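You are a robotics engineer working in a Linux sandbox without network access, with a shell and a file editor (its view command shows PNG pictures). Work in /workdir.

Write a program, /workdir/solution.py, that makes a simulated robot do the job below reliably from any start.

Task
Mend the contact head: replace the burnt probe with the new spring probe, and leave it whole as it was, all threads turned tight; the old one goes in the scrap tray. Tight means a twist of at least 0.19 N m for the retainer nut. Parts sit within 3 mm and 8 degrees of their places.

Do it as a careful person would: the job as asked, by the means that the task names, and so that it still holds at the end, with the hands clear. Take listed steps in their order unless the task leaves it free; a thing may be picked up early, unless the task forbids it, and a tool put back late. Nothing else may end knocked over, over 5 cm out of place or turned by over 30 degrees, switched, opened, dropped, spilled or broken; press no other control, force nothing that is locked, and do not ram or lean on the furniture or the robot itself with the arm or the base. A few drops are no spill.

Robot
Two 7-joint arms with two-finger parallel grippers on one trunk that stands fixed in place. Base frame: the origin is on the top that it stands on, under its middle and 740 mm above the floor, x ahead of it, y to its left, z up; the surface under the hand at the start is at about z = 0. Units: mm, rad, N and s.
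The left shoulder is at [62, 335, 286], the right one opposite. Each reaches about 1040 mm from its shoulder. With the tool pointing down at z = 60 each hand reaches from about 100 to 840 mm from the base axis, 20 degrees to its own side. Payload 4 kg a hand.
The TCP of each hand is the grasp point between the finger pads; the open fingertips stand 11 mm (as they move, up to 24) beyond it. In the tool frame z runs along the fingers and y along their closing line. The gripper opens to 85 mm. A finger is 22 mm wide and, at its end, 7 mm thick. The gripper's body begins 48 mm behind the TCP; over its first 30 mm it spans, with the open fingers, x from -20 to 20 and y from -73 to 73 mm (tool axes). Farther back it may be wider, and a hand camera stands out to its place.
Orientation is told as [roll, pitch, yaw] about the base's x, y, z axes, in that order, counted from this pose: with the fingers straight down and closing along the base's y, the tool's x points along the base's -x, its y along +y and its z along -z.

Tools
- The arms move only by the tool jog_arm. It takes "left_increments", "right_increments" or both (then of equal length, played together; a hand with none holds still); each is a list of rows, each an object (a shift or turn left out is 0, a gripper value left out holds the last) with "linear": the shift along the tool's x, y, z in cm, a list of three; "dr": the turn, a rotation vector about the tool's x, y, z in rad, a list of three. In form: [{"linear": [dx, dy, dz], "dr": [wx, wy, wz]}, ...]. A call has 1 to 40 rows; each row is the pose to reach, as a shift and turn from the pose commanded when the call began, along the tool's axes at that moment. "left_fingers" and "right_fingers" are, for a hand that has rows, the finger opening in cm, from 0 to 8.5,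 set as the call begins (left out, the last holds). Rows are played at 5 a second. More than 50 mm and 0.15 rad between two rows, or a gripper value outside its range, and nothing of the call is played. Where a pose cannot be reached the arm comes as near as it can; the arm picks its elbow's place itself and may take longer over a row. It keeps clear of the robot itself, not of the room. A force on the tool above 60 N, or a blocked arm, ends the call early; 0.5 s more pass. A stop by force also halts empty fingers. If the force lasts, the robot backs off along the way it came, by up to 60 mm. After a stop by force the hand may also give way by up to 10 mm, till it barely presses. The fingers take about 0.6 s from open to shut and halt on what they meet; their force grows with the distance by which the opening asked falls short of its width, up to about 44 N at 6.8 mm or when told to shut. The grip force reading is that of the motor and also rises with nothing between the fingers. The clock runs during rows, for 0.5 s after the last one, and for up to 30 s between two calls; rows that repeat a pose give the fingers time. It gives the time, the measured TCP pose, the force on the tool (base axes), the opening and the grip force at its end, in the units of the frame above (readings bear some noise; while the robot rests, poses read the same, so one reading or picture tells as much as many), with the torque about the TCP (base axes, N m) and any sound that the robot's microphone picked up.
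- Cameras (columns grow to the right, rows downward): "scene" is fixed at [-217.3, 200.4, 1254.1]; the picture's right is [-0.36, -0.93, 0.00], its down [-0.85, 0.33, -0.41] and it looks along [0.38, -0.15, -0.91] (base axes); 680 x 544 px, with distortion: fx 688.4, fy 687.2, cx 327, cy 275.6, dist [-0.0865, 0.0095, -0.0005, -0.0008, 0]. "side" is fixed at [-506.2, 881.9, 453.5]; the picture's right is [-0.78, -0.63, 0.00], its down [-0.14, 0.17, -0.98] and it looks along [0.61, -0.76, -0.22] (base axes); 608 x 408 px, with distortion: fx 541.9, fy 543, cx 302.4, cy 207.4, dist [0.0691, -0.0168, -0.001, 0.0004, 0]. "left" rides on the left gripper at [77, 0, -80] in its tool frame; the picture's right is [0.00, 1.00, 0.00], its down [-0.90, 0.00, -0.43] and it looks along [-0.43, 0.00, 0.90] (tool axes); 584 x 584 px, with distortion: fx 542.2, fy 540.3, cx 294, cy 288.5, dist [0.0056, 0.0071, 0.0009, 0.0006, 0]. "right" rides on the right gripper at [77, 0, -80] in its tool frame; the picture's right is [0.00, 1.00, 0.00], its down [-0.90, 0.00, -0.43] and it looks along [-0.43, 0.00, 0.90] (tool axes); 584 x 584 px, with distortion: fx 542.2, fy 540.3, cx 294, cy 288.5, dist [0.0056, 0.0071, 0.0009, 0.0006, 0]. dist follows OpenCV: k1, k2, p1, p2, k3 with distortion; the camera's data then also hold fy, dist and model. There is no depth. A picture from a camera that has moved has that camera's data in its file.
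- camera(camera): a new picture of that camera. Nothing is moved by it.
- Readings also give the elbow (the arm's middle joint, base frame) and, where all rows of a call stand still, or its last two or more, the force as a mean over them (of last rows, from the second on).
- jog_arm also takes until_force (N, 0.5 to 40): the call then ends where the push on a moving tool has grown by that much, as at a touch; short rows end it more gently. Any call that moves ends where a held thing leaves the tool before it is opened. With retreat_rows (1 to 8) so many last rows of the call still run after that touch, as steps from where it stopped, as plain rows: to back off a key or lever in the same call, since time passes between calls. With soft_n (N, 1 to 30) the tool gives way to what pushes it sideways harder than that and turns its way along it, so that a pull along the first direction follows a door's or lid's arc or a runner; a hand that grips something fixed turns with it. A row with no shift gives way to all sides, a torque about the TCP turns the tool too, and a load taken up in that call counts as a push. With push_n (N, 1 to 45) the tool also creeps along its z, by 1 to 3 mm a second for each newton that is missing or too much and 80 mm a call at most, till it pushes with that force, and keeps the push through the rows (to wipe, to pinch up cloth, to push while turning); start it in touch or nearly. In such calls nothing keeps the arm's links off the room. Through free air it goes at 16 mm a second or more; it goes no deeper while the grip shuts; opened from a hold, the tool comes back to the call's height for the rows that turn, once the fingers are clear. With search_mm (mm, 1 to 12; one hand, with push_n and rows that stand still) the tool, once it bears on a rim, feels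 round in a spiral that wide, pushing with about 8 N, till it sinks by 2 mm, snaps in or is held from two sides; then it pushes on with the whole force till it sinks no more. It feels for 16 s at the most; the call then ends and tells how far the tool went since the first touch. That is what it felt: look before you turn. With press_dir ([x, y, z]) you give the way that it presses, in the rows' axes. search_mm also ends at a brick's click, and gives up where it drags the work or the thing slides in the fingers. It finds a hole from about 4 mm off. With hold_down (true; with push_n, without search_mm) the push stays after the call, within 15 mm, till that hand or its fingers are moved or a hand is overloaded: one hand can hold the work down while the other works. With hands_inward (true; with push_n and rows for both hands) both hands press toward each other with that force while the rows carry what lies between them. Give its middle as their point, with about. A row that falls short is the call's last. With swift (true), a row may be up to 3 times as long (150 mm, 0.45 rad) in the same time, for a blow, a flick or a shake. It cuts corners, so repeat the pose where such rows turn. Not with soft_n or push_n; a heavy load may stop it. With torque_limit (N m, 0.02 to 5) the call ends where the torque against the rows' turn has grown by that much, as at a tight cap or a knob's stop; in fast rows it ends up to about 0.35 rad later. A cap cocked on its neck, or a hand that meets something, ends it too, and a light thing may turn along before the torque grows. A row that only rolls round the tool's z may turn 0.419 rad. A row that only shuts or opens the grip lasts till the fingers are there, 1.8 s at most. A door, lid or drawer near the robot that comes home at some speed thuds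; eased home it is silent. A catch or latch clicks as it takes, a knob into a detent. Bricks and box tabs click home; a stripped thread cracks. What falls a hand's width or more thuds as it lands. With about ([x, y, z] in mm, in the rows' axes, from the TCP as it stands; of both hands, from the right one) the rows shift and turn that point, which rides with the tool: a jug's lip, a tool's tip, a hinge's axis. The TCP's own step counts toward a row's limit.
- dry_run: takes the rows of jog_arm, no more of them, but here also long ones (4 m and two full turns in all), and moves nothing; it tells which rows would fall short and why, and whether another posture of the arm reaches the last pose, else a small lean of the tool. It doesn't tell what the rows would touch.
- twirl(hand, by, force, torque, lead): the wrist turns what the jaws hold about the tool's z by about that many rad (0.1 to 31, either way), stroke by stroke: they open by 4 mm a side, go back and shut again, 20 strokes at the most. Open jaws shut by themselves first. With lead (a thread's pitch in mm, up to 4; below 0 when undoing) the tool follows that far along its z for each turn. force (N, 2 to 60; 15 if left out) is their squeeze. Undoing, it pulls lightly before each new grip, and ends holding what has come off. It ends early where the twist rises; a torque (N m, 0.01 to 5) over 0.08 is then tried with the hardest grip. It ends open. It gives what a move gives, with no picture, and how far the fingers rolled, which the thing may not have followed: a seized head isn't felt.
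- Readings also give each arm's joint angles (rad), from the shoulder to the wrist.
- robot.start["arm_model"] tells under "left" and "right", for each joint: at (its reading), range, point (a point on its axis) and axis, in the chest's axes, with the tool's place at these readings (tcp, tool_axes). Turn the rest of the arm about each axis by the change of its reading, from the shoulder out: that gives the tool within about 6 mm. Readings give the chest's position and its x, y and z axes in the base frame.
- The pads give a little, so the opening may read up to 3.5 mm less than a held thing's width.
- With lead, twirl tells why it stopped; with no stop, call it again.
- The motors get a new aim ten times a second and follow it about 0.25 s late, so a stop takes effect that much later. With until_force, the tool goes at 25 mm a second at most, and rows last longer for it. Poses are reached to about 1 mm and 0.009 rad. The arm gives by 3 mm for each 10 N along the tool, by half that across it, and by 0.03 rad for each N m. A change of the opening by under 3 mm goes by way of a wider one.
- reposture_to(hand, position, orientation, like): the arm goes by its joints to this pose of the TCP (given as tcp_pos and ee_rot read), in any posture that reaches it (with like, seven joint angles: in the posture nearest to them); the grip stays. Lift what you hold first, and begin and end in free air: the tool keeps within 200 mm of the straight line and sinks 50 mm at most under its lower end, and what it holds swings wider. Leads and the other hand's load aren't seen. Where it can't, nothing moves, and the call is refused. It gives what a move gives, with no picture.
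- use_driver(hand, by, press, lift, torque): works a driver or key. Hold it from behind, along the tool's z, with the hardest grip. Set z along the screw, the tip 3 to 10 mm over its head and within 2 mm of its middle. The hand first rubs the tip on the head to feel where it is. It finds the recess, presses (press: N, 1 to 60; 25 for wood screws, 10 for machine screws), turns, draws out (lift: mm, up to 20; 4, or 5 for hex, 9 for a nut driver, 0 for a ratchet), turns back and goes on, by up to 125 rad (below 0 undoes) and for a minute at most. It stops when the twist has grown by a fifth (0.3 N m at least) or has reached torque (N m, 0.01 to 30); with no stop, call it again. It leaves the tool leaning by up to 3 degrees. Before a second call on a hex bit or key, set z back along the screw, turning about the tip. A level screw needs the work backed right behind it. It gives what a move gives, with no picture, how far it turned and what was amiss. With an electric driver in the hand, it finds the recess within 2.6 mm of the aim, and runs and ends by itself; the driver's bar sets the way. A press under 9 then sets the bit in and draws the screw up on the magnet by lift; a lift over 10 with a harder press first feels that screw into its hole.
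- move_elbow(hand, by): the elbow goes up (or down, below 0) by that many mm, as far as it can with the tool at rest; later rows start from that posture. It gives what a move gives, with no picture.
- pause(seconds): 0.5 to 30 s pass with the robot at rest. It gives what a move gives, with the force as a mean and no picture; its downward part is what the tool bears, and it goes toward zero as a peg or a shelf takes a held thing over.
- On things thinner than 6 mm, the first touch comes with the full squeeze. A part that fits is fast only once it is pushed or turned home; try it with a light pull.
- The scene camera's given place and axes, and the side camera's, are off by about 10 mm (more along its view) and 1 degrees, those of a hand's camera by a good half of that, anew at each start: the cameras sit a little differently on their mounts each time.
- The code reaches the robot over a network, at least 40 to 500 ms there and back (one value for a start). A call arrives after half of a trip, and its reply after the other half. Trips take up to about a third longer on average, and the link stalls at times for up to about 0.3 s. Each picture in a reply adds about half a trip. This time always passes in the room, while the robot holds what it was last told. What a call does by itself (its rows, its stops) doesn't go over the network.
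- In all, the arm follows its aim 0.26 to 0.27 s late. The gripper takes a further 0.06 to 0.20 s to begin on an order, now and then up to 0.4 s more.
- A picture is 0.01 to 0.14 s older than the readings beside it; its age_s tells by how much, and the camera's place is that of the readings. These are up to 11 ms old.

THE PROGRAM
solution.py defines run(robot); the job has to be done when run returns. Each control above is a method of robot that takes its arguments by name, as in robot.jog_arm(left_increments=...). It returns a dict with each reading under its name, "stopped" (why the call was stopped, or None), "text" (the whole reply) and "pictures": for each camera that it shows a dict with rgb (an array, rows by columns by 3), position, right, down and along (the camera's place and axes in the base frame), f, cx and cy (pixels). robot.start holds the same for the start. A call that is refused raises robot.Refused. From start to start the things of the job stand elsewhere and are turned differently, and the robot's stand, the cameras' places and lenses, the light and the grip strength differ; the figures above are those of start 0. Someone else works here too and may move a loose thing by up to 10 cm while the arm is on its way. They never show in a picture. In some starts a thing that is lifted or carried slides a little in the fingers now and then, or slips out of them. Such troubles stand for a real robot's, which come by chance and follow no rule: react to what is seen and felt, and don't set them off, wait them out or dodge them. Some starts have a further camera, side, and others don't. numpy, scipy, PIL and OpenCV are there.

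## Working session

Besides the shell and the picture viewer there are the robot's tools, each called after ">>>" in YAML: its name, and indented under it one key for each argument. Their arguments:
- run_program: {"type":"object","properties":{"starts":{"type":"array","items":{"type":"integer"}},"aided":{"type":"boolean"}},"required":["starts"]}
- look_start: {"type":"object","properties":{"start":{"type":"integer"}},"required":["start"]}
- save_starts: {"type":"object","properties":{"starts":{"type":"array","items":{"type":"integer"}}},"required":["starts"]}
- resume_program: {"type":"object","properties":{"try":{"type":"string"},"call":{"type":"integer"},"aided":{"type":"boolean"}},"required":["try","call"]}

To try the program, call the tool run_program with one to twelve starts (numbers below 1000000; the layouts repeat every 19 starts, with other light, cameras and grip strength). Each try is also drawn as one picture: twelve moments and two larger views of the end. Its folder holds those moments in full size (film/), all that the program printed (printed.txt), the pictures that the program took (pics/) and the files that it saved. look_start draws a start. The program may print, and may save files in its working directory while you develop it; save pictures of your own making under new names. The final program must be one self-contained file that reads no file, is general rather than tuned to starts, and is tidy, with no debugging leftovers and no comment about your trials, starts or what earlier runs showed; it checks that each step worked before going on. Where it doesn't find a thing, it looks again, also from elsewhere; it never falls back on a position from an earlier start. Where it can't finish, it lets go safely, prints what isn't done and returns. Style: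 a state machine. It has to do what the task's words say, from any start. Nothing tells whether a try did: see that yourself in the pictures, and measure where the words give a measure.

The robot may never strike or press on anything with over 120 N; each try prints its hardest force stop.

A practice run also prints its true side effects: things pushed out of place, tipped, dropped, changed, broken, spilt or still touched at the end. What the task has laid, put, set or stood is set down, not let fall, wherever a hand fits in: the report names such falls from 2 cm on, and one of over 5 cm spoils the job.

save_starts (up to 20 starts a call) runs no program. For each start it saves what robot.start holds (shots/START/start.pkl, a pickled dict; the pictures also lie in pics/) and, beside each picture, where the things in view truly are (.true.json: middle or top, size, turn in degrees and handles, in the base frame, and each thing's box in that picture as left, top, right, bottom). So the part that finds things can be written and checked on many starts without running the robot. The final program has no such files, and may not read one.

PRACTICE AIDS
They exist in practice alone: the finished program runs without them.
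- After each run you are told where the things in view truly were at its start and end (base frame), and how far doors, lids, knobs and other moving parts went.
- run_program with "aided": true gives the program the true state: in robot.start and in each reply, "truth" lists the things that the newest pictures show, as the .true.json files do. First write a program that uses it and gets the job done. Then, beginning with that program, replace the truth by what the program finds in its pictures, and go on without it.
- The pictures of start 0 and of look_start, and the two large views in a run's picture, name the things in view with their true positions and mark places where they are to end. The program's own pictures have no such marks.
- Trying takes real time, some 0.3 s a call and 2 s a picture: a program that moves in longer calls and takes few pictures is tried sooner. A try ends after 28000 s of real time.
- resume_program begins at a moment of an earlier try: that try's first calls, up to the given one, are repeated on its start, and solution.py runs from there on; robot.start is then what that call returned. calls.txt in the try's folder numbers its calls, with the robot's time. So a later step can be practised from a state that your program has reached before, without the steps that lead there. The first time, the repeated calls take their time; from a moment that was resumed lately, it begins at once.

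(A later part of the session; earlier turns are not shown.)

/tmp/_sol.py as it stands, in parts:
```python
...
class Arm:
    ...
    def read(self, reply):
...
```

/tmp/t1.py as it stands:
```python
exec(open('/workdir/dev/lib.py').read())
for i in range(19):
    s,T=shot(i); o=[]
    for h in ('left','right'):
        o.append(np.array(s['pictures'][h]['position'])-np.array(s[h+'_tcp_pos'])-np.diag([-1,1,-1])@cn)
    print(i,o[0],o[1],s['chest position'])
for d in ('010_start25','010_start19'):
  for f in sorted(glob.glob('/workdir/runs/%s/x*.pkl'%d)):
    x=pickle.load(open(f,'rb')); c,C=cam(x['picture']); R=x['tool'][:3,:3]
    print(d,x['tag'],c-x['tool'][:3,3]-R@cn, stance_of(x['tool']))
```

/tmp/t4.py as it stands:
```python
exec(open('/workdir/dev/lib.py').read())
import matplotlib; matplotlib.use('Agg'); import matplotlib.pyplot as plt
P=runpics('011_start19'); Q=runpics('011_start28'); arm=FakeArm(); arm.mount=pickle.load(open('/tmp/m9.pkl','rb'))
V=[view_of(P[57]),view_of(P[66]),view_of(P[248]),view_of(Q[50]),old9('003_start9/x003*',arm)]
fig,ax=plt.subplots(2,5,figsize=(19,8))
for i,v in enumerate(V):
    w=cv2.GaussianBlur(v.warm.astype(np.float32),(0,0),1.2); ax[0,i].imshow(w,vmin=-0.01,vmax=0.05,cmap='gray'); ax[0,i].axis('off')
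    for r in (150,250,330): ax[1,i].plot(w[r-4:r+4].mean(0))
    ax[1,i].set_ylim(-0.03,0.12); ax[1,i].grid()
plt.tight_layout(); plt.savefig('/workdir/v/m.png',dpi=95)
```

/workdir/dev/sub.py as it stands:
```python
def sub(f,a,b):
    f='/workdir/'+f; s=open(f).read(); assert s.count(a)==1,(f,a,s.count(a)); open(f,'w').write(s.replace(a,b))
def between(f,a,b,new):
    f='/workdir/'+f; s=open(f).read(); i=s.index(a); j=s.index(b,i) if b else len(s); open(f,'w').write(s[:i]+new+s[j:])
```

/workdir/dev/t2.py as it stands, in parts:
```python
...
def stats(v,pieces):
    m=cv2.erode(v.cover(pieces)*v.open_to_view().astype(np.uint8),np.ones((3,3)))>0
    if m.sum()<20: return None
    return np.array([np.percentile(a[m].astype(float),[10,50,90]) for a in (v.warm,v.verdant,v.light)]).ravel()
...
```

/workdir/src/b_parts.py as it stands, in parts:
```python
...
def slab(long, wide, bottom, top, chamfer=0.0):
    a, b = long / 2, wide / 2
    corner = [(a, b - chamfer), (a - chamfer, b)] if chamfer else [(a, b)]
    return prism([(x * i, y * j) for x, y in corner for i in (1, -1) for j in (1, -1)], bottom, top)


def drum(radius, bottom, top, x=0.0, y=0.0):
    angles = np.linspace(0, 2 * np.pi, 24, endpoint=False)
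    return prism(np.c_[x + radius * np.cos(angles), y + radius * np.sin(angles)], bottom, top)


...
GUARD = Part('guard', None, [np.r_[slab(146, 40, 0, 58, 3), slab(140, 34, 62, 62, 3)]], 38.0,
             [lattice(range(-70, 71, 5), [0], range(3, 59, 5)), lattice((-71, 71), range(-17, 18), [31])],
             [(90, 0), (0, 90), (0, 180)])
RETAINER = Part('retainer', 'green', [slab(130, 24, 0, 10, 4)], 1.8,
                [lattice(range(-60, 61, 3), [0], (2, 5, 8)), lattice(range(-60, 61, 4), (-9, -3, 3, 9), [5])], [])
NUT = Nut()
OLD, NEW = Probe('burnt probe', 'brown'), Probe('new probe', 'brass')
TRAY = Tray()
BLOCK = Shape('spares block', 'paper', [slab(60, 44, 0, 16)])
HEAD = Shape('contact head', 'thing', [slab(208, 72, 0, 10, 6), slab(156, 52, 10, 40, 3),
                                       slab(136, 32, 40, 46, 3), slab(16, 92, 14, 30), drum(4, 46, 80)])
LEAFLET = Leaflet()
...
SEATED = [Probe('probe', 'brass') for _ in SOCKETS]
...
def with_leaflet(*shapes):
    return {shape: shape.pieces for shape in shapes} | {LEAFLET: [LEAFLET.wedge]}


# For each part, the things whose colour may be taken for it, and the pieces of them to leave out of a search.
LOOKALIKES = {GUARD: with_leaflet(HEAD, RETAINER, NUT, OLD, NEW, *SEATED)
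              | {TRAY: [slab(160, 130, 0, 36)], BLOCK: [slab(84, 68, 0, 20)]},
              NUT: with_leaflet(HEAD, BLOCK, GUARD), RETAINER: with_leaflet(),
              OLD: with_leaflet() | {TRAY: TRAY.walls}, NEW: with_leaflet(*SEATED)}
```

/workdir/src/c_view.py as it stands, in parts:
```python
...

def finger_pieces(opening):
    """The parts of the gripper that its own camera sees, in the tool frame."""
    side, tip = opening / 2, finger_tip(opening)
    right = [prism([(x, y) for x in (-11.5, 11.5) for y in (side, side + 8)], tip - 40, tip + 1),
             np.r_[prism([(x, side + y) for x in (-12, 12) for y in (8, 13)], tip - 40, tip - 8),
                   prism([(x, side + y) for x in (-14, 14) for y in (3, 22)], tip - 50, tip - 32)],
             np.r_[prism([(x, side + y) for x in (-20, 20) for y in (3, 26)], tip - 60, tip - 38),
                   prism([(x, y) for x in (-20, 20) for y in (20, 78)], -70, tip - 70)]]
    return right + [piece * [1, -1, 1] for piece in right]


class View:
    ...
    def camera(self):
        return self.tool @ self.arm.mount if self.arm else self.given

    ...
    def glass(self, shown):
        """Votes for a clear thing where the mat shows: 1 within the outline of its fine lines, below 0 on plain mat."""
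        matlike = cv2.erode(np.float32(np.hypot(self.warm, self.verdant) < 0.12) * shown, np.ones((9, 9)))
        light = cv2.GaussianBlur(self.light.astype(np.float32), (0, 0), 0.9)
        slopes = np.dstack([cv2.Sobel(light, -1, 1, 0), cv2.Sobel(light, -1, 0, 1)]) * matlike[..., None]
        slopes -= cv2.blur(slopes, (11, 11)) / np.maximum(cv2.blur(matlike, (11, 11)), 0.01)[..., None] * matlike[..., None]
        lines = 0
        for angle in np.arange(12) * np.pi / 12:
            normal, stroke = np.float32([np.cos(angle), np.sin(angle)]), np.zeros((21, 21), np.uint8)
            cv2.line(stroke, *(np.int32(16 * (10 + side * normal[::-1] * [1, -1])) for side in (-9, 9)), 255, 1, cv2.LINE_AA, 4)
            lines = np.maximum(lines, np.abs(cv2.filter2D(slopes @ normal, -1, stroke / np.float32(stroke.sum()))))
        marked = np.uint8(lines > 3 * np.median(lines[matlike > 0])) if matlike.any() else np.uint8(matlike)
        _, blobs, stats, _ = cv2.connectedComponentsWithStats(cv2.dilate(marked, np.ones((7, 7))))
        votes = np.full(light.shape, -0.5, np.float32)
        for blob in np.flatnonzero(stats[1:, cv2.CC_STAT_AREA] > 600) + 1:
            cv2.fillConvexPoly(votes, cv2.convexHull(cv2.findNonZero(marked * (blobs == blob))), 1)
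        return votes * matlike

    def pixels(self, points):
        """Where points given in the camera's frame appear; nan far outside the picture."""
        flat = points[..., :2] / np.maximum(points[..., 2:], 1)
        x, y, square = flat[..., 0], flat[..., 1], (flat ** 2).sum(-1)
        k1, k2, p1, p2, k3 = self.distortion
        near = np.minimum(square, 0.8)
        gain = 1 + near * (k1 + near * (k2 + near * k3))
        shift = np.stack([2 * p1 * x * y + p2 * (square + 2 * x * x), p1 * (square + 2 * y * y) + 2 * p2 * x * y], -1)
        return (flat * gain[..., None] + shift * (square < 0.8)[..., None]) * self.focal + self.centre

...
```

```bash
cd /workdir; cat dev/lib.py dev/t1.py dev/t4.py dev/t8.py dev/t9.py; ls runs | tr '\n' ' '; df -h . | tail -1
```

```text
import sys; sys.path.insert(0,'/workdir/dev')
from data import *
import os
_src=''.join(open('/workdir/src/'+f).read() for f in sorted(os.listdir('/workdir/src')) if f[1]=='_' and f.endswith('.py'))
open('/tmp/_sol.py','w').write(_src)
exec(compile(_src,'/tmp/_sol.py','exec'))
import mont
NOMINAL=np.eye(4); NOMINAL[:3,:3]=Cn; NOMINAL[:3,3]=cn
class FakeArm:
    def __init__(s): s.mount=NOMINAL.copy()
def mkview(x,arm):
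    arm.pose=x['tool']; arm.width=x['width']; v=View(x['picture'],arm); v.rgb=x['picture']['rgb']; v.x=x; return v
def draw(v,items,im=None):
    im=v.rgb[:,:,::-1].copy() if im is None else im
    for pieces,pose in items:
        for p in pieces:
            f=v.project(moved(pose,p)).astype(np.float32); h=cv2.convexHull(f)
            cv2.polylines(im,[np.round(h*16).astype(np.int32)],True,(0,0,255),1,cv2.LINE_AA,4)
    return im
def old9(f,arm):
    p=pickle.load(open(glob.glob('/workdir/runs/'+f)[0],'rb')); c,C=cam(p); T=np.eye(4); T[:3,:3]=C@Cn.T; T[:3,3]=c-np.array([0.6,-1.1,0.7])-T[:3,:3]@cn
    return mkview(dict(picture=p,tool=T,width=p['last']['right_width'],truth=p['truth']),arm)
def tpose(t): return frame(t['centre'][0],t['centre'][1],t['foot_top_z'][0],np.radians(t['yaw']))
def tfind(truth,name): return [t for t in truth if t['name']==name and 'centre' in t]
SHAPES={s.name:s for s in (GUARD,NUT,RETAINER,OLD,NEW,TRAY,BLOCK,HEAD,LEAFLET)}
TNAMES={'guard':'probe guard','nut':'retainer nut','retainer':'probe retainer','burnt probe':'burnt probe','new probe':'spring probe','scrap tray':'scrap tray','spares block':'spares block'}
def runpics(d):
    d=glob.glob('/workdir/runs/'+d)[0]; xs=pickle.load(open(d+'/pics.pkl','rb'))
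    fs=[f for f in sorted(glob.glob(d+'/pics/*.png'),key=lambda f:int(os.path.basename(f).split('_')[0])) if not os.path.basename(f).startswith('000') and ('right' in f or 'left' in f)]
    fs=fs[-len(xs):] if len(fs)!=len(xs) else fs
    for x,f in zip(xs,fs): x['file']=f; x['run']=os.path.basename(d)
    return {x['n']:x for x in xs}
def view_of(x,mount=None):
    a=FakeArm(); a.mount=x['mount'] if mount is None else mount
    y=dict(x); y['picture']=dict(x['picture'],rgb=cv2.imread(x['file'])[:,:,::-1].copy()); return mkview(y,a)
def others_of(x,skip): return [p for k,pose in x['where'].items() if k!=skip for p in SHAPES[k].at(pose)]
def gray(a): return (np.clip(a,0,1)*255).astype(np.uint8)[:,:,None].repeat(3,2)
def label(im,t): im=np.ascontiguousarray(im); cv2.putText(im,t,(5,18),0,0.6,(0,0,255),1); return im
__name__='x'; exec(open('/workdir/dev/fallen.py').read())
import time
np.set_printoptions(precision=1,suppress=True,linewidth=200)
class Place(Workplace):
    def __init__(s,x,part):
        s.where={SHAPES[k]:p for k,p in x['where'].items() if k!=part.name and k in SHAPES}
        good=[t for t in tfind(x['truth'],'spring probe') if abs(t['foot_top_z'][0]-32)<1]
        for q,t in zip(SEATED,good): s.where[q]=tpose(t)
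    def robot_solids(s): return TRUNK+[rod((62,y,0),(62,y,286),54) for y in (-335,335)]
    def seats(s,part): return [s.where[HEAD]@frame(z=z) for z in {GUARD:[],NUT:[79.5],RETAINER:[62],OLD:[],NEW:[]}[part]]
for name in sys.argv[2].split(','):
    part=SHAPES[name]; ims=[]; bad=[]
    for run,t,xs in cases(sys.argv[1],name):
        one=len(sys.argv)>3
        sel=xs[:1] if one else xs[-5:]
        vs=[view_of(x) for x in sel]; W=Place(xs[-1],part)
        t0=time.time(); S=W.sighting(part,vs,t['centre'],330 if one else part.size.max()/2+55); pose=max(S.at_rest(),key=lambda f:f[1])[0] if one else S.best_pose(W.seats(part),W.solids())
        c=moved(pose,part.middle)
        print(name[:5],run[-2:],'err',c-t['centre'],'tilt %.0f/%d'%(np.degrees(np.arccos(np.clip(pose[2,2],-1,1))),t['tilt']),'z %d'%t['centre'][2],'match %.2f %.2f'%(S.match(pose),np.divide(*S.tally([pose])[:,0])),'%.1fs'%(time.time()-t0),'seen' if any(abs(length(np.array(u.get('centre',[0,0,999]))-t['centre']))<1 for u in sel[0]['truth']) else 'UNSEEN',flush=True)
        r=max(30,part.size.max()*0.7)
        for v,vo in list(zip(vs,S.votes))[-4:]:
            ims.append(label(crop(v,draw(v,[(part.face(pose),pose)],gray(vo/2+0.5)),t['centre'],r),run[-2:]))
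        if length(c-t["centre"])>10: bad+=[label(draw(v,[(part.pieces,pose)],gray(vo/2+0.5)),run[-2:]) for v,vo in zip(vs,S.votes)][-4:]
    mont.mont(ims,'/workdir/v/m_%s.png'%name[:3],8,1.0)
    if bad: mont.mont(bad,'/workdir/v/bad_%s.png'%name[:3],4,0.5)
# false positives: look for a part in views of another one, the real one masked
exec(open('/workdir/dev/t1.py').read().split('for name in')[0])
for name in sys.argv[1].split(','):
    part=SHAPES[name]; out=[]
    for other in (['nut','burnt probe'] if part is GUARD else ['guard']):
      for run,t,xs in cases('013*',other):
        x=dict(xs[-1]); x['where']=dict(x['where']); x['where'][other]=frame(*t['centre'][:2],0,np.radians(t['yaw']),0,0)
        if other=='guard' and t['tilt']>40: x['where'][other]=frame(*t['centre'],np.radians(t['yaw']),0,np.pi/2)@frame(z=-31)
        vs=[view_of(y) for y in xs[-5:]]; W=Place(x,part)
        ro=[slab(*[part.size.max()+14]*2,*u['foot_top_z'])+[*u['centre'][:2],0] for u in tfind(x['truth']+xs[0]['truth'],TNAMES[name])]
        one=W.sighting(part,vs[:1],t['centre'],330,ro); p1=max(one.at_rest(),key=lambda f:f[1])[0]
        S=W.sighting(part,vs,t['centre'],130,ro); pose=S.best_pose([],W.solids())
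        print(name[:5],other[:5],run[-2:],'single %.2f %.2f'%(one.match(p1),np.divide(*one.tally([p1])[:,0])),p1[:2,3],'multi %.2f %.2f'%(S.match(pose),np.divide(*S.tally([pose])[:,0])),pose[:3,3],flush=True)
# re-run the sighting of a part on given views: t8.py part run:n,n,n
exec(open('/workdir/dev/lib.py').read())
np.set_printoptions(precision=1,suppress=True,linewidth=200)
class Place(Workplace):
    def __init__(s,x):
        s.where={SHAPES[k]:p for k,p in x['where'].items() if k in SHAPES}
    def robot_solids(s): return TRUNK+[rod((62,y,0),(62,y,286),54) for y in (-335,335)]
part=SHAPES[sys.argv[1]]; ims=[]
for a in sys.argv[2:]:
    d,ns=a.split(':'); P=runpics(d); xs=[P[int(n)] for n in ns.split(',')]; vs=[view_of(x) for x in xs]
    W=Place(xs[-1]); W.where.pop(part,None); t=[t for x in xs for t in tfind(x['truth'],TNAMES[part.name]) if part is not NEW or abs(t['foot_top_z'][0]-32)>1][0]
    S=W.sighting(part,vs,t['centre'],part.size.max()/2+55); pose=S.best_pose([],W.solids())
    print(a,moved(pose,part.middle),np.degrees(yaw_of(pose)).round(),np.degrees(np.arccos(np.clip(pose[2,2],-1,1))).round(),'match %.2f'%S.match(pose),t['centre'],t['yaw'],t['tilt'],t['foot_top_z'])
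    r=int(max(70,part.size.max()*1.6))
    for k in range(2):
      for v,vo in list(zip(vs,S.votes))[-5:]:
        c=np.clip(v.project(np.array([t['centre']],float))[0].astype(int),r,584-r)
        im=draw(v,[(part.face(pose),pose)],gray(vo/2+0.5)) if k else v.rgb[:,:,::-1]
        ims.append(cv2.resize(np.ascontiguousarray(im[c[1]-r:c[1]+r,c[0]-r:c[0]+r]),(260,260)))
mont.mont(ims,'/workdir/v/m.png',min(5,len(vs)),1.0)
exec(open('/workdir/dev/lib.py').read())
import time
class Place(Workplace):
    def __init__(s,x):
        s.where={SHAPES[k]:p for k,p in x['where'].items() if k in SHAPES and k!='guard'}
    def robot_solids(s): return TRUNK+[rod((62,y,0),(62,y,286),54) for y in (-335,335)]
ims=[]
for run in sorted(glob.glob('/workdir/runs/'+sys.argv[1])):
    P=runpics(os.path.basename(run))
    xs=[x for x in P.values() if tfind(x['truth'] or [],'probe guard') and tfind(x['truth'],'probe guard')[0]['foot_top_z'][0]<5 and x['tool'][2,3]>200 and x['load']!='guard']
    def off(x):
        v=view_of(x); return length(v.project(np.array([tfind(x['truth'],'probe guard')[0]['centre']],float))[0]-292)
    if not xs: continue
    x=min(xs[:12],key=off); v=view_of(x); t=time.time(); S=Place(x).sighting(GUARD,[v],x['tool'][:3,3],400)
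    ims.append(label((gray(S.votes[0]/2+0.5)*0.6+v.rgb[:,:,::-1]*0.4).astype(np.uint8),run[-2:]+'#%d %.2fs'%(x['n'],time.time()-t)))
mont.mont(ims,'/workdir/v/m.png',4,0.65)
002_start9 003_start9 004_start9 005_start9 006_start9 007_start7 008_start9 009_start13 009_start5 009_start9 010_start19 010_start20 010_start21 010_start22 010_start24 010_start25 010_start27 010_start30 010_start31 010_start33 010_start34 010_start35 011_start19 011_start28 012_start39 012_start40 012_start41 012_start42 012_start43 012_start44 012_start45 012_start46 012_start48 012_start49 012_start53 012_start54 013_start57 013_start58 013_start59 013_start60 013_start61 013_start62 013_start63 013_start64 013_start65 013_start66 013_start67 013_start68 014_start69 014_start70 014_start71 014_start72 015_start73 015_start74 015_start75 015_start76 015_start77 015_start78 015_start79 015_start80 015_start81 015_start82 015_start83 015_start84 /dev/vda        252G  3.0G   79G   4% /
```

```bash
cd /workdir; cat > /tmp/p.py <<'EOF'
exec(open('/workdir/dev/sub.py').read())
between('src/c_view.py',"        _, blobs, stats, _ = cv2.connectedComponentsWithStats(cv2.dilate(marked","    def pixels",'''        span = GUARD.size[2] * self.focal[0] / self.camera[2, 3]
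        filled = grown(grown(grown(marked, span / 2), -0.7 * span), 0.2 * span - 3)
        return (1.5 * filled - 0.5) * matlike

''')
sub('src/c_view.py','def finger_pieces(','''def grown(mask, by):
    """A mask with its edge moved outward by so many pixels, or inward if that is below 0."""
    if by < 0:
        return np.uint8(cv2.distanceTransform(np.pad(mask, 1), cv2.DIST_L2, 5)[1:-1, 1:-1] > -by)
    return np.uint8(cv2.distanceTransform(1 - mask, cv2.DIST_L2, 5) <= by)


def finger_pieces(''')
EOF
python3 /tmp/p.py; python3 dev/t9.py '015*'
```

```text
(no output)
```

View /workdir/v/m.png

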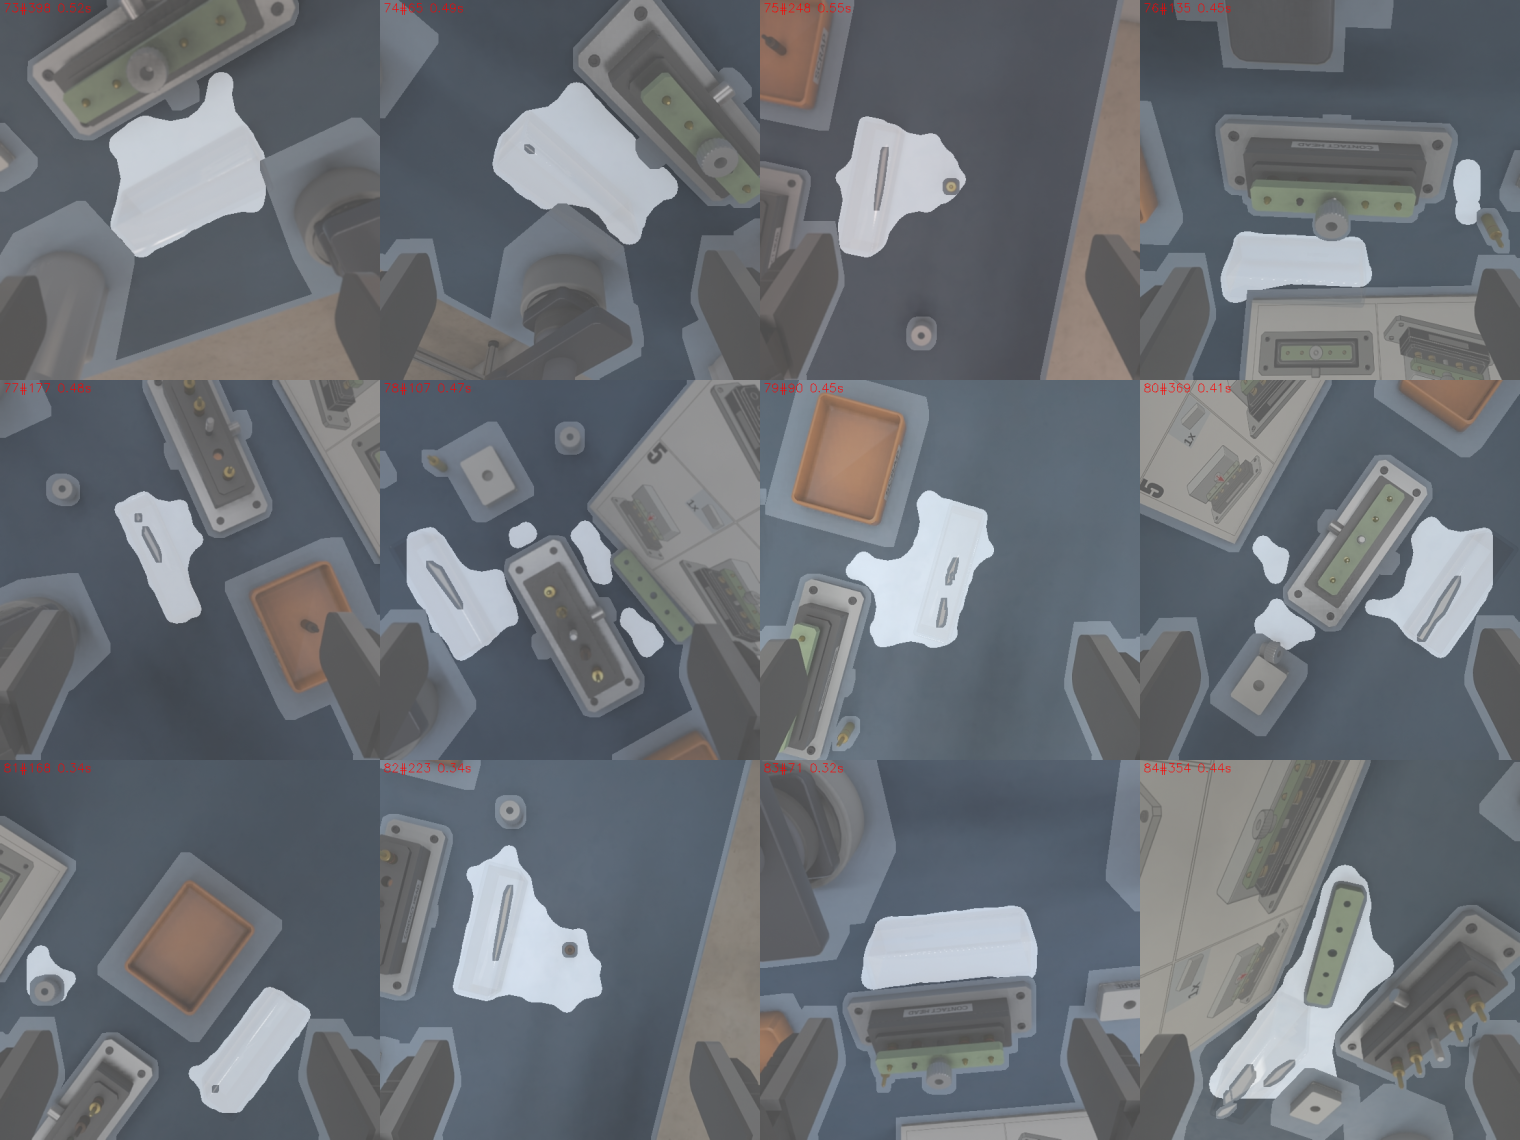

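```bash
cd /workdir; cat > /tmp/p.py <<'EOF'
exec(open('/workdir/dev/sub.py').read())
sub('src/c_view.py','''        span = GUARD.size[2] * self.focal[0] / self.camera[2, 3]
        filled = grown(grown(grown(marked, span / 2), -0.7 * span), 0.2 * span - 3)
''','''        _, blobs, stats, _ = cv2.connectedComponentsWithStats(grown(marked, 3))
        marked *= stats[blobs, cv2.CC_STAT_AREA] > 900
        span = GUARD.size[2] * self.focal[0] / self.camera[2, 3]
        filled = grown(grown(grown(marked, span / 2), -0.7 * span), 0.2 * span - 3)
''')
EOF
python3 /tmp/p.py; python3 dev/t9.py '015*'
```

```text
(no output)
```

View /workdir/v/m.png

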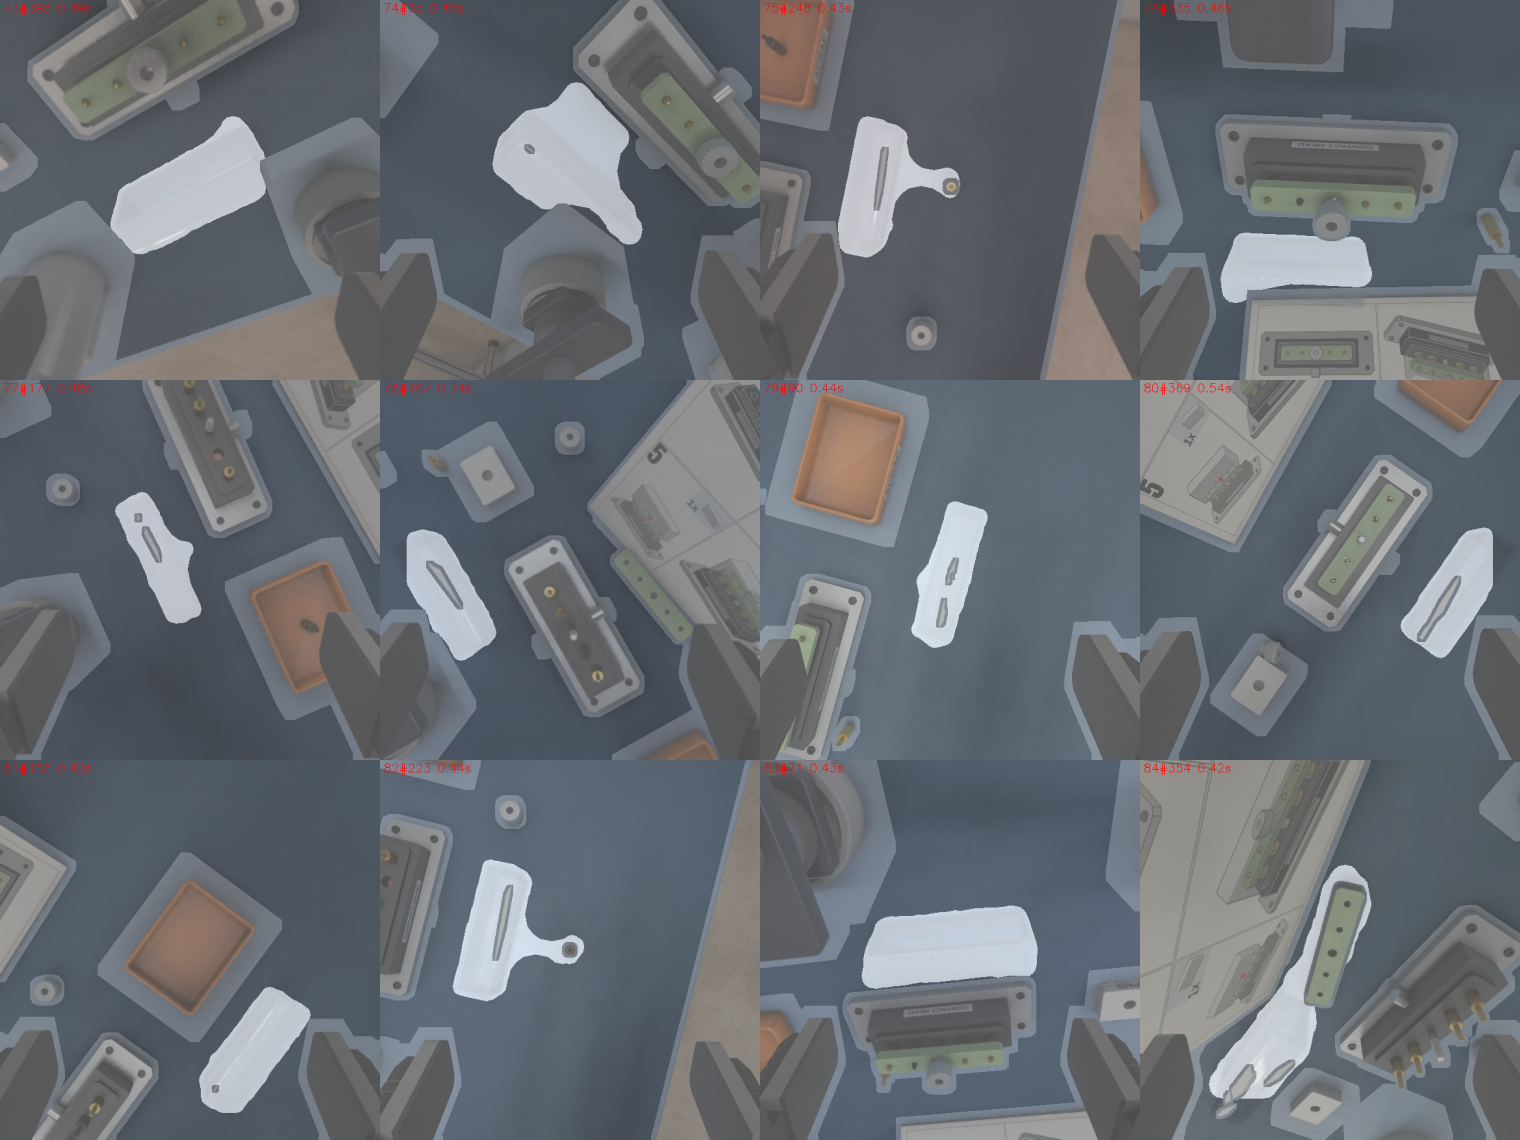

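```bash
cd /workdir; cat > /tmp/p.py <<'EOF'
exec(open('/workdir/dev/sub.py').read())
sub('src/c_view.py',"matlike = cv2.erode(np.float32(np.hypot(self.warm, self.verdant) < 0.12) * shown, np.ones((9, 9)))","matlike = np.float32(grown(np.uint8((np.hypot(self.warm, self.verdant) < 0.12) * shown), -4))")
sub('src/b_parts.py','''LOOKALIKES = {GUARD: with_leaflet(HEAD, RETAINER, NUT, OLD, NEW, *SEATED)
              | {TRAY: [slab(160, 130, 0, 36)], BLOCK: [slab(84, 68, 0, 20)]},
''','''LOOKALIKES = {GUARD: with_leaflet(HEAD, *SEATED) | {shape: [slab(*shape.size[:2] + 20, 0, shape.size[2] + 4)]
                                                    for shape in (RETAINER, NUT, OLD, NEW, TRAY, BLOCK)},
''')
EOF
python3 /tmp/p.py; python3 dev/t1.py '013*' guard; python3 dev/t1.py '013*' guard one; python3 dev/t8.py guard 015_start82:419,422,425,428,432 015_start83:413,416,419
```

```text
guard 57 err [-0.   1.1  0. ] tilt 180/0 z 31 match 0.93 0.83 15.0s seen
guard 58 err [-0.3 -0.4  0. ] tilt 90/90 z 20 match 0.97 0.85 16.8s seen
guard 59 err [0.3 0.3 0. ] tilt 90/90 z 20 match 0.96 0.75 14.6s seen
guard 60 err [ 0.3 -1.1  0. ] tilt 90/90 z 20 match 0.98 0.85 12.0s seen
guard 61 err [0.1 0.3 0. ] tilt 90/90 z 20 match 1.00 0.90 15.3s seen
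guard 62 err [1.3 2.9 0. ] tilt 90/90 z 20 match 0.97 0.76 13.5s seen
guard 63 err [  0.2  -6.4 -15. ] tilt 90/49 z 35 match 0.89 0.55 14.2s seen
guard 64 err [-2.8  0.4  0. ] tilt 90/90 z 20 match 0.96 0.78 16.1s seen
guard 65 err [ -6.6  -6.2 -11. ] tilt 90/0 z 31 match 0.91 0.79 15.0s seen
guard 66 err [ 26.9 136.4 100. ] tilt 129/0 z 72 match -0.11 -0.05 14.6s seen
guard 67 err [ 10.5   0.1 -11. ] tilt 90/0 z 31 match 0.97 0.92 14.5s seen
guard 68 err [102.6 -98.1  -1. ] tilt 90/2 z 74 match -0.32 -0.16 12.3s seen
guard 57 err [0.4 1.6 0. ] tilt 180/0 z 31 match 0.99 0.92 1.1s seen
guard 58 err [ 1.4 -0.   0. ] tilt 90/90 z 20 match 0.91 0.77 0.9s seen
guard 59 err [1.2 1.7 0. ] tilt 90/90 z 20 match 0.99 0.91 1.0s seen
guard 60 err [ 1.7 -2.7  0. ] tilt 90/90 z 20 match 1.00 0.91 1.1s seen
guard 61 err [1.2 3.6 0. ] tilt 90/90 z 20 match 0.99 0.90 1.1s seen
guard 62 err [-1.8  1.5  0. ] tilt 90/90 z 20 match 0.97 0.84 0.9s seen
guard 63 err [ -0.1  -7.7 -15. ] tilt 90/49 z 35 match 0.98 0.74 1.0s seen
guard 64 err [-1.9 -0.9  0. ] tilt 90/90 z 20 match 0.99 0.89 0.8s seen
guard 65 err [ -6.9  -8.8 -11. ] tilt 90/0 z 31 match 1.00 0.94 1.1s seen
guard 66 err [ 75.8 224.4 -41. ] tilt 0/0 z 72 match 0.00 0.00 0.9s seen
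guard 67 err [ 28.6   1.1 -11. ] tilt 90/0 z 31 match 0.99 0.99 1.0s seen
guard 68 err [ 150.2 -170.9  -43. ] tilt 0/2 z 74 match 0.00 0.00 1.2s seen
015_start82:419,422,425,428,432 [ 508.3 -196.    31. ] -178.0 180.0 match 1.00 [508.0, -196.0, 31.0] 2.0 0 [0.0, 62.0]
015_start83:413,416,419 [365.3  78.   73. ] 84.0 90.0 match 0.78 [365.0, 78.0, 73.0] 84.0 90 [0.0, 146.0]
```

View /workdir/v/m.png

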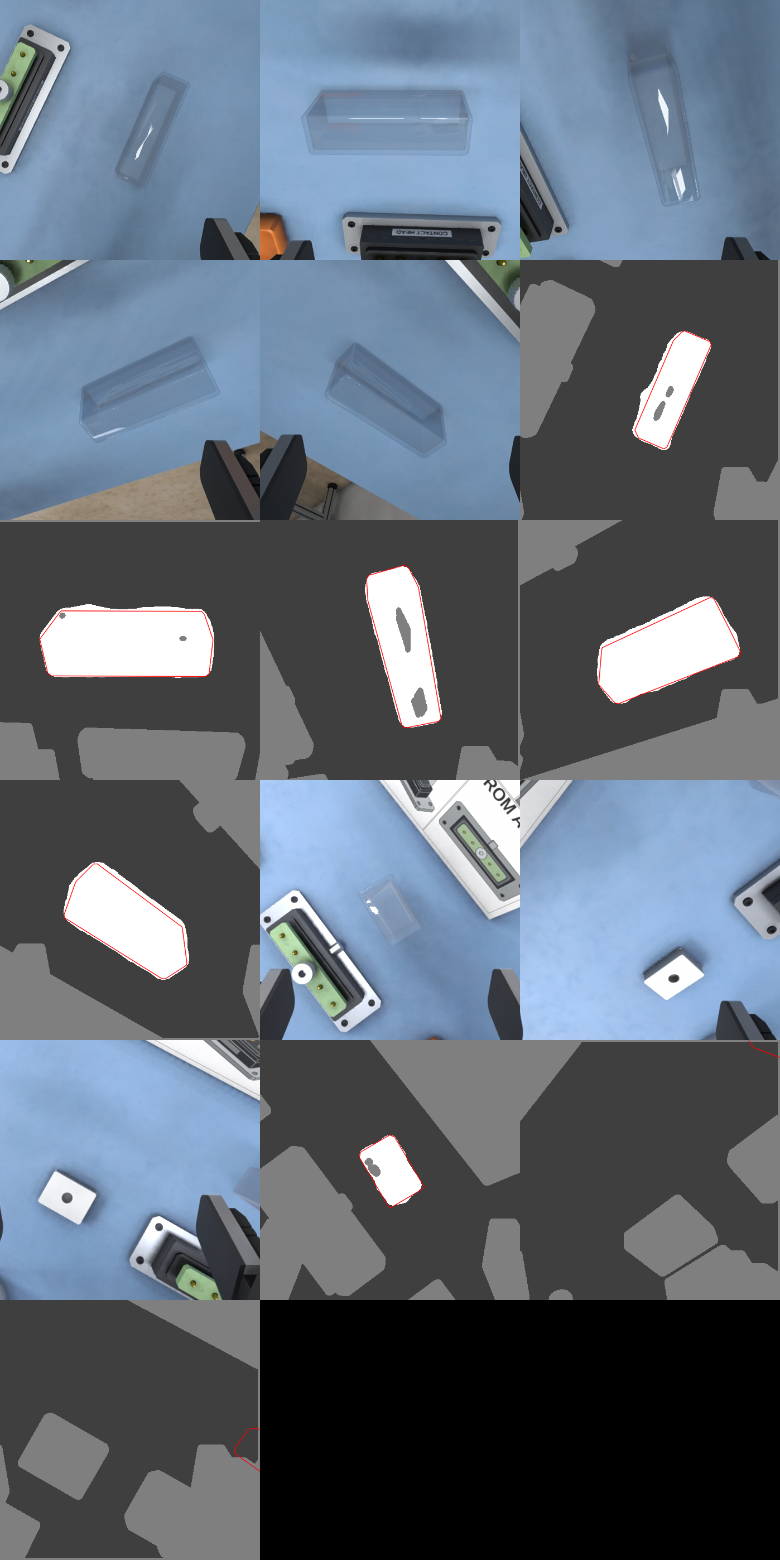

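```bash
cd /workdir; sed -i 's/if length(c-t\["centre"\])>10: bad+=\[label(draw(v,\[(part.pieces,pose)\],gray(vo\/2+0.5)),run\[-2:\]) for v,vo in zip(vs,S.votes)\]\[-4:\]/if length(c-t["centre"])>10: bad+=[label(draw(v,[(part.pieces,pose)],(gray(vo\/2+0.5)*0.3+v.rgb[:,:,::-1]*0.7).astype(np.uint8)),run[-2:]) for v,vo in zip(vs,S.votes)][-4:]/' dev/t1.py; python3 dev/t1.py '013_start6[357]' guard
```

```text
guard 63 err [  0.2  -6.4 -15. ] tilt 90/49 z 35 match 0.89 0.55 15.4s seen
guard 65 err [ -6.6  -6.2 -11. ] tilt 90/0 z 31 match 0.91 0.79 15.2s seen
guard 67 err [ 10.5   0.1 -11. ] tilt 90/0 z 31 match 0.97 0.92 15.8s seen
```

View /workdir/v/bad_gua.png

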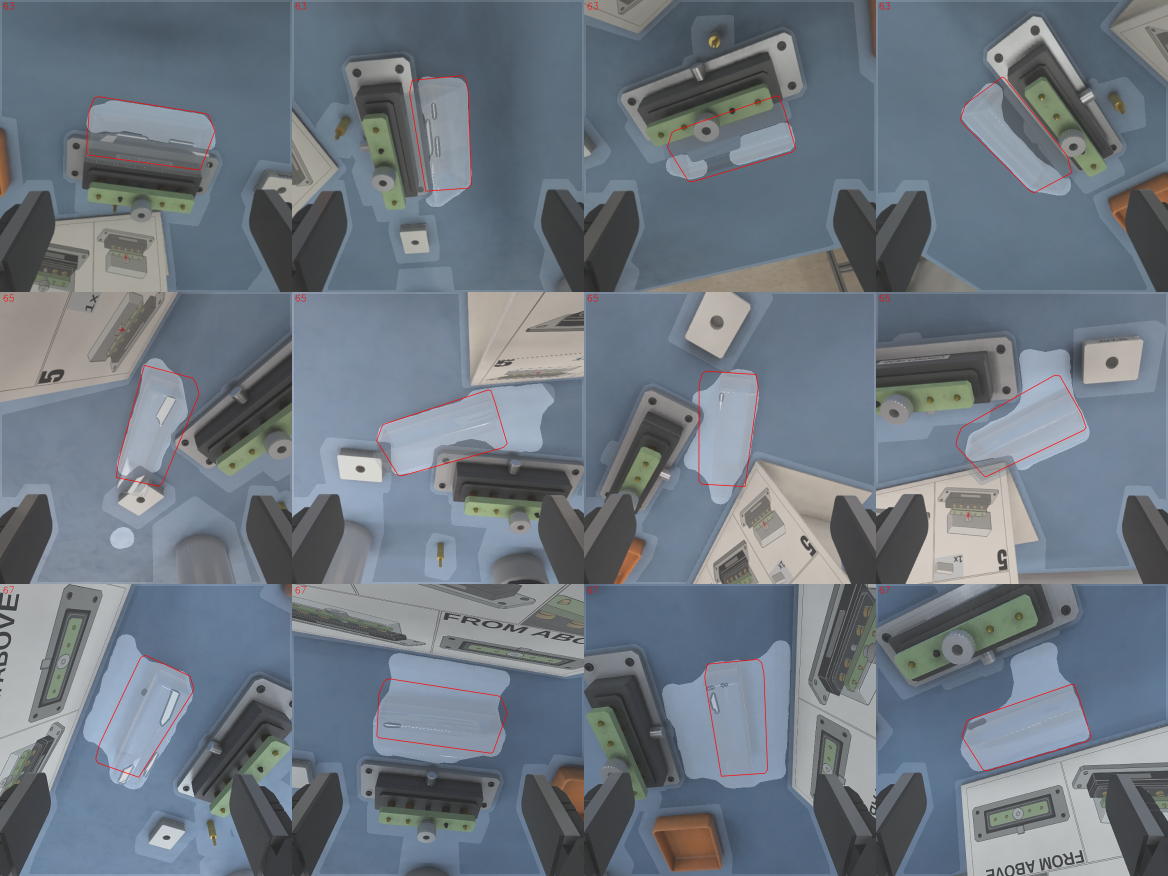

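```bash
cd /workdir; cat > /tmp/p.py <<'EOF'
exec(open('/workdir/dev/sub.py').read())
between('src/c_view.py',"        _, blobs, stats, _ = cv2.connectedComponentsWithStats(grown(marked, 3))","    def pixels",'''        _, blobs, stats, _ = cv2.connectedComponentsWithStats(grown(marked, 3))
        within = np.zeros_like(marked)
        for blob in np.flatnonzero(stats[1:, cv2.CC_STAT_AREA] > 900) + 1:
            cv2.fillConvexPoly(within, cv2.convexHull(cv2.findNonZero(marked * (blobs == blob))), 1)
        return (1.5 * grown(within, -4) - 0.5) * matlike

''')
between('src/b_parts.py',"def with_leaflet","\n\n# For each part",'''def with_leaflet(*shapes):
    return {shape: shape.pieces for shape in shapes} | {LEAFLET: [LEAFLET.wedge]}


def with_shadow(pieces):
    """Pieces, and the ring of shadow that lies round their foot."""
    foot = np.array([point for point in np.concatenate(pieces) if point[2] < 15]) * [1, 1, 0]
    return [*pieces, (foot[:, None] + drum(10, 0, 3)[::4]).reshape(-1, 3)]
''')
between('src/b_parts.py',"LOOKALIKES = {GUARD","              NUT: with",'''LOOKALIKES = {GUARD: {shape: with_shadow(pieces)
                      for shape, pieces in with_leaflet(HEAD, RETAINER, NUT, OLD, NEW, TRAY, BLOCK, *SEATED).items()},
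''')
EOF
python3 /tmp/p.py; python3 dev/t1.py '013*' guard;  python3 dev/t9.py '015*'
```

```text
guard 57 err [0.6 0.4 0. ] tilt 180/0 z 31 match 0.99 0.86 15.7s seen
guard 58 err [0.2 1.  0. ] tilt 90/90 z 20 match 1.00 0.89 16.9s seen
guard 59 err [0.4 0.6 0. ] tilt 90/90 z 20 match 0.96 0.72 16.7s seen
guard 60 err [-0.  -4.3  0. ] tilt 90/90 z 20 match 0.99 0.83 17.1s seen
guard 61 err [0.1 0.6 0. ] tilt 90/90 z 20 match 1.00 0.91 16.6s seen
guard 62 err [3.  0.3 0. ] tilt 90/90 z 20 match 1.00 0.77 16.2s seen
guard 63 err [ -0.1  -7.1 -15. ] tilt 90/49 z 35 match 0.92 0.53 16.1s seen
guard 64 err [-3.  -0.1  0. ] tilt 90/90 z 20 match 0.99 0.75 16.8s seen
guard 65 err [ -4.6  -0.5 -11. ] tilt 90/0 z 31 match 0.92 0.73 12.7s seen
guard 66 err [-0.3 -2.1  5. ] tilt 2/0 z 72 match 0.35 0.17 14.3s seen
guard 67 err [ 0.5  0.4 -0. ] tilt 0/0 z 31 match 0.99 0.93 14.6s seen
guard 68 err [-1.7 -0.1  5. ] tilt 5/2 z 74 match 0.36 0.18 14.5s seen
```

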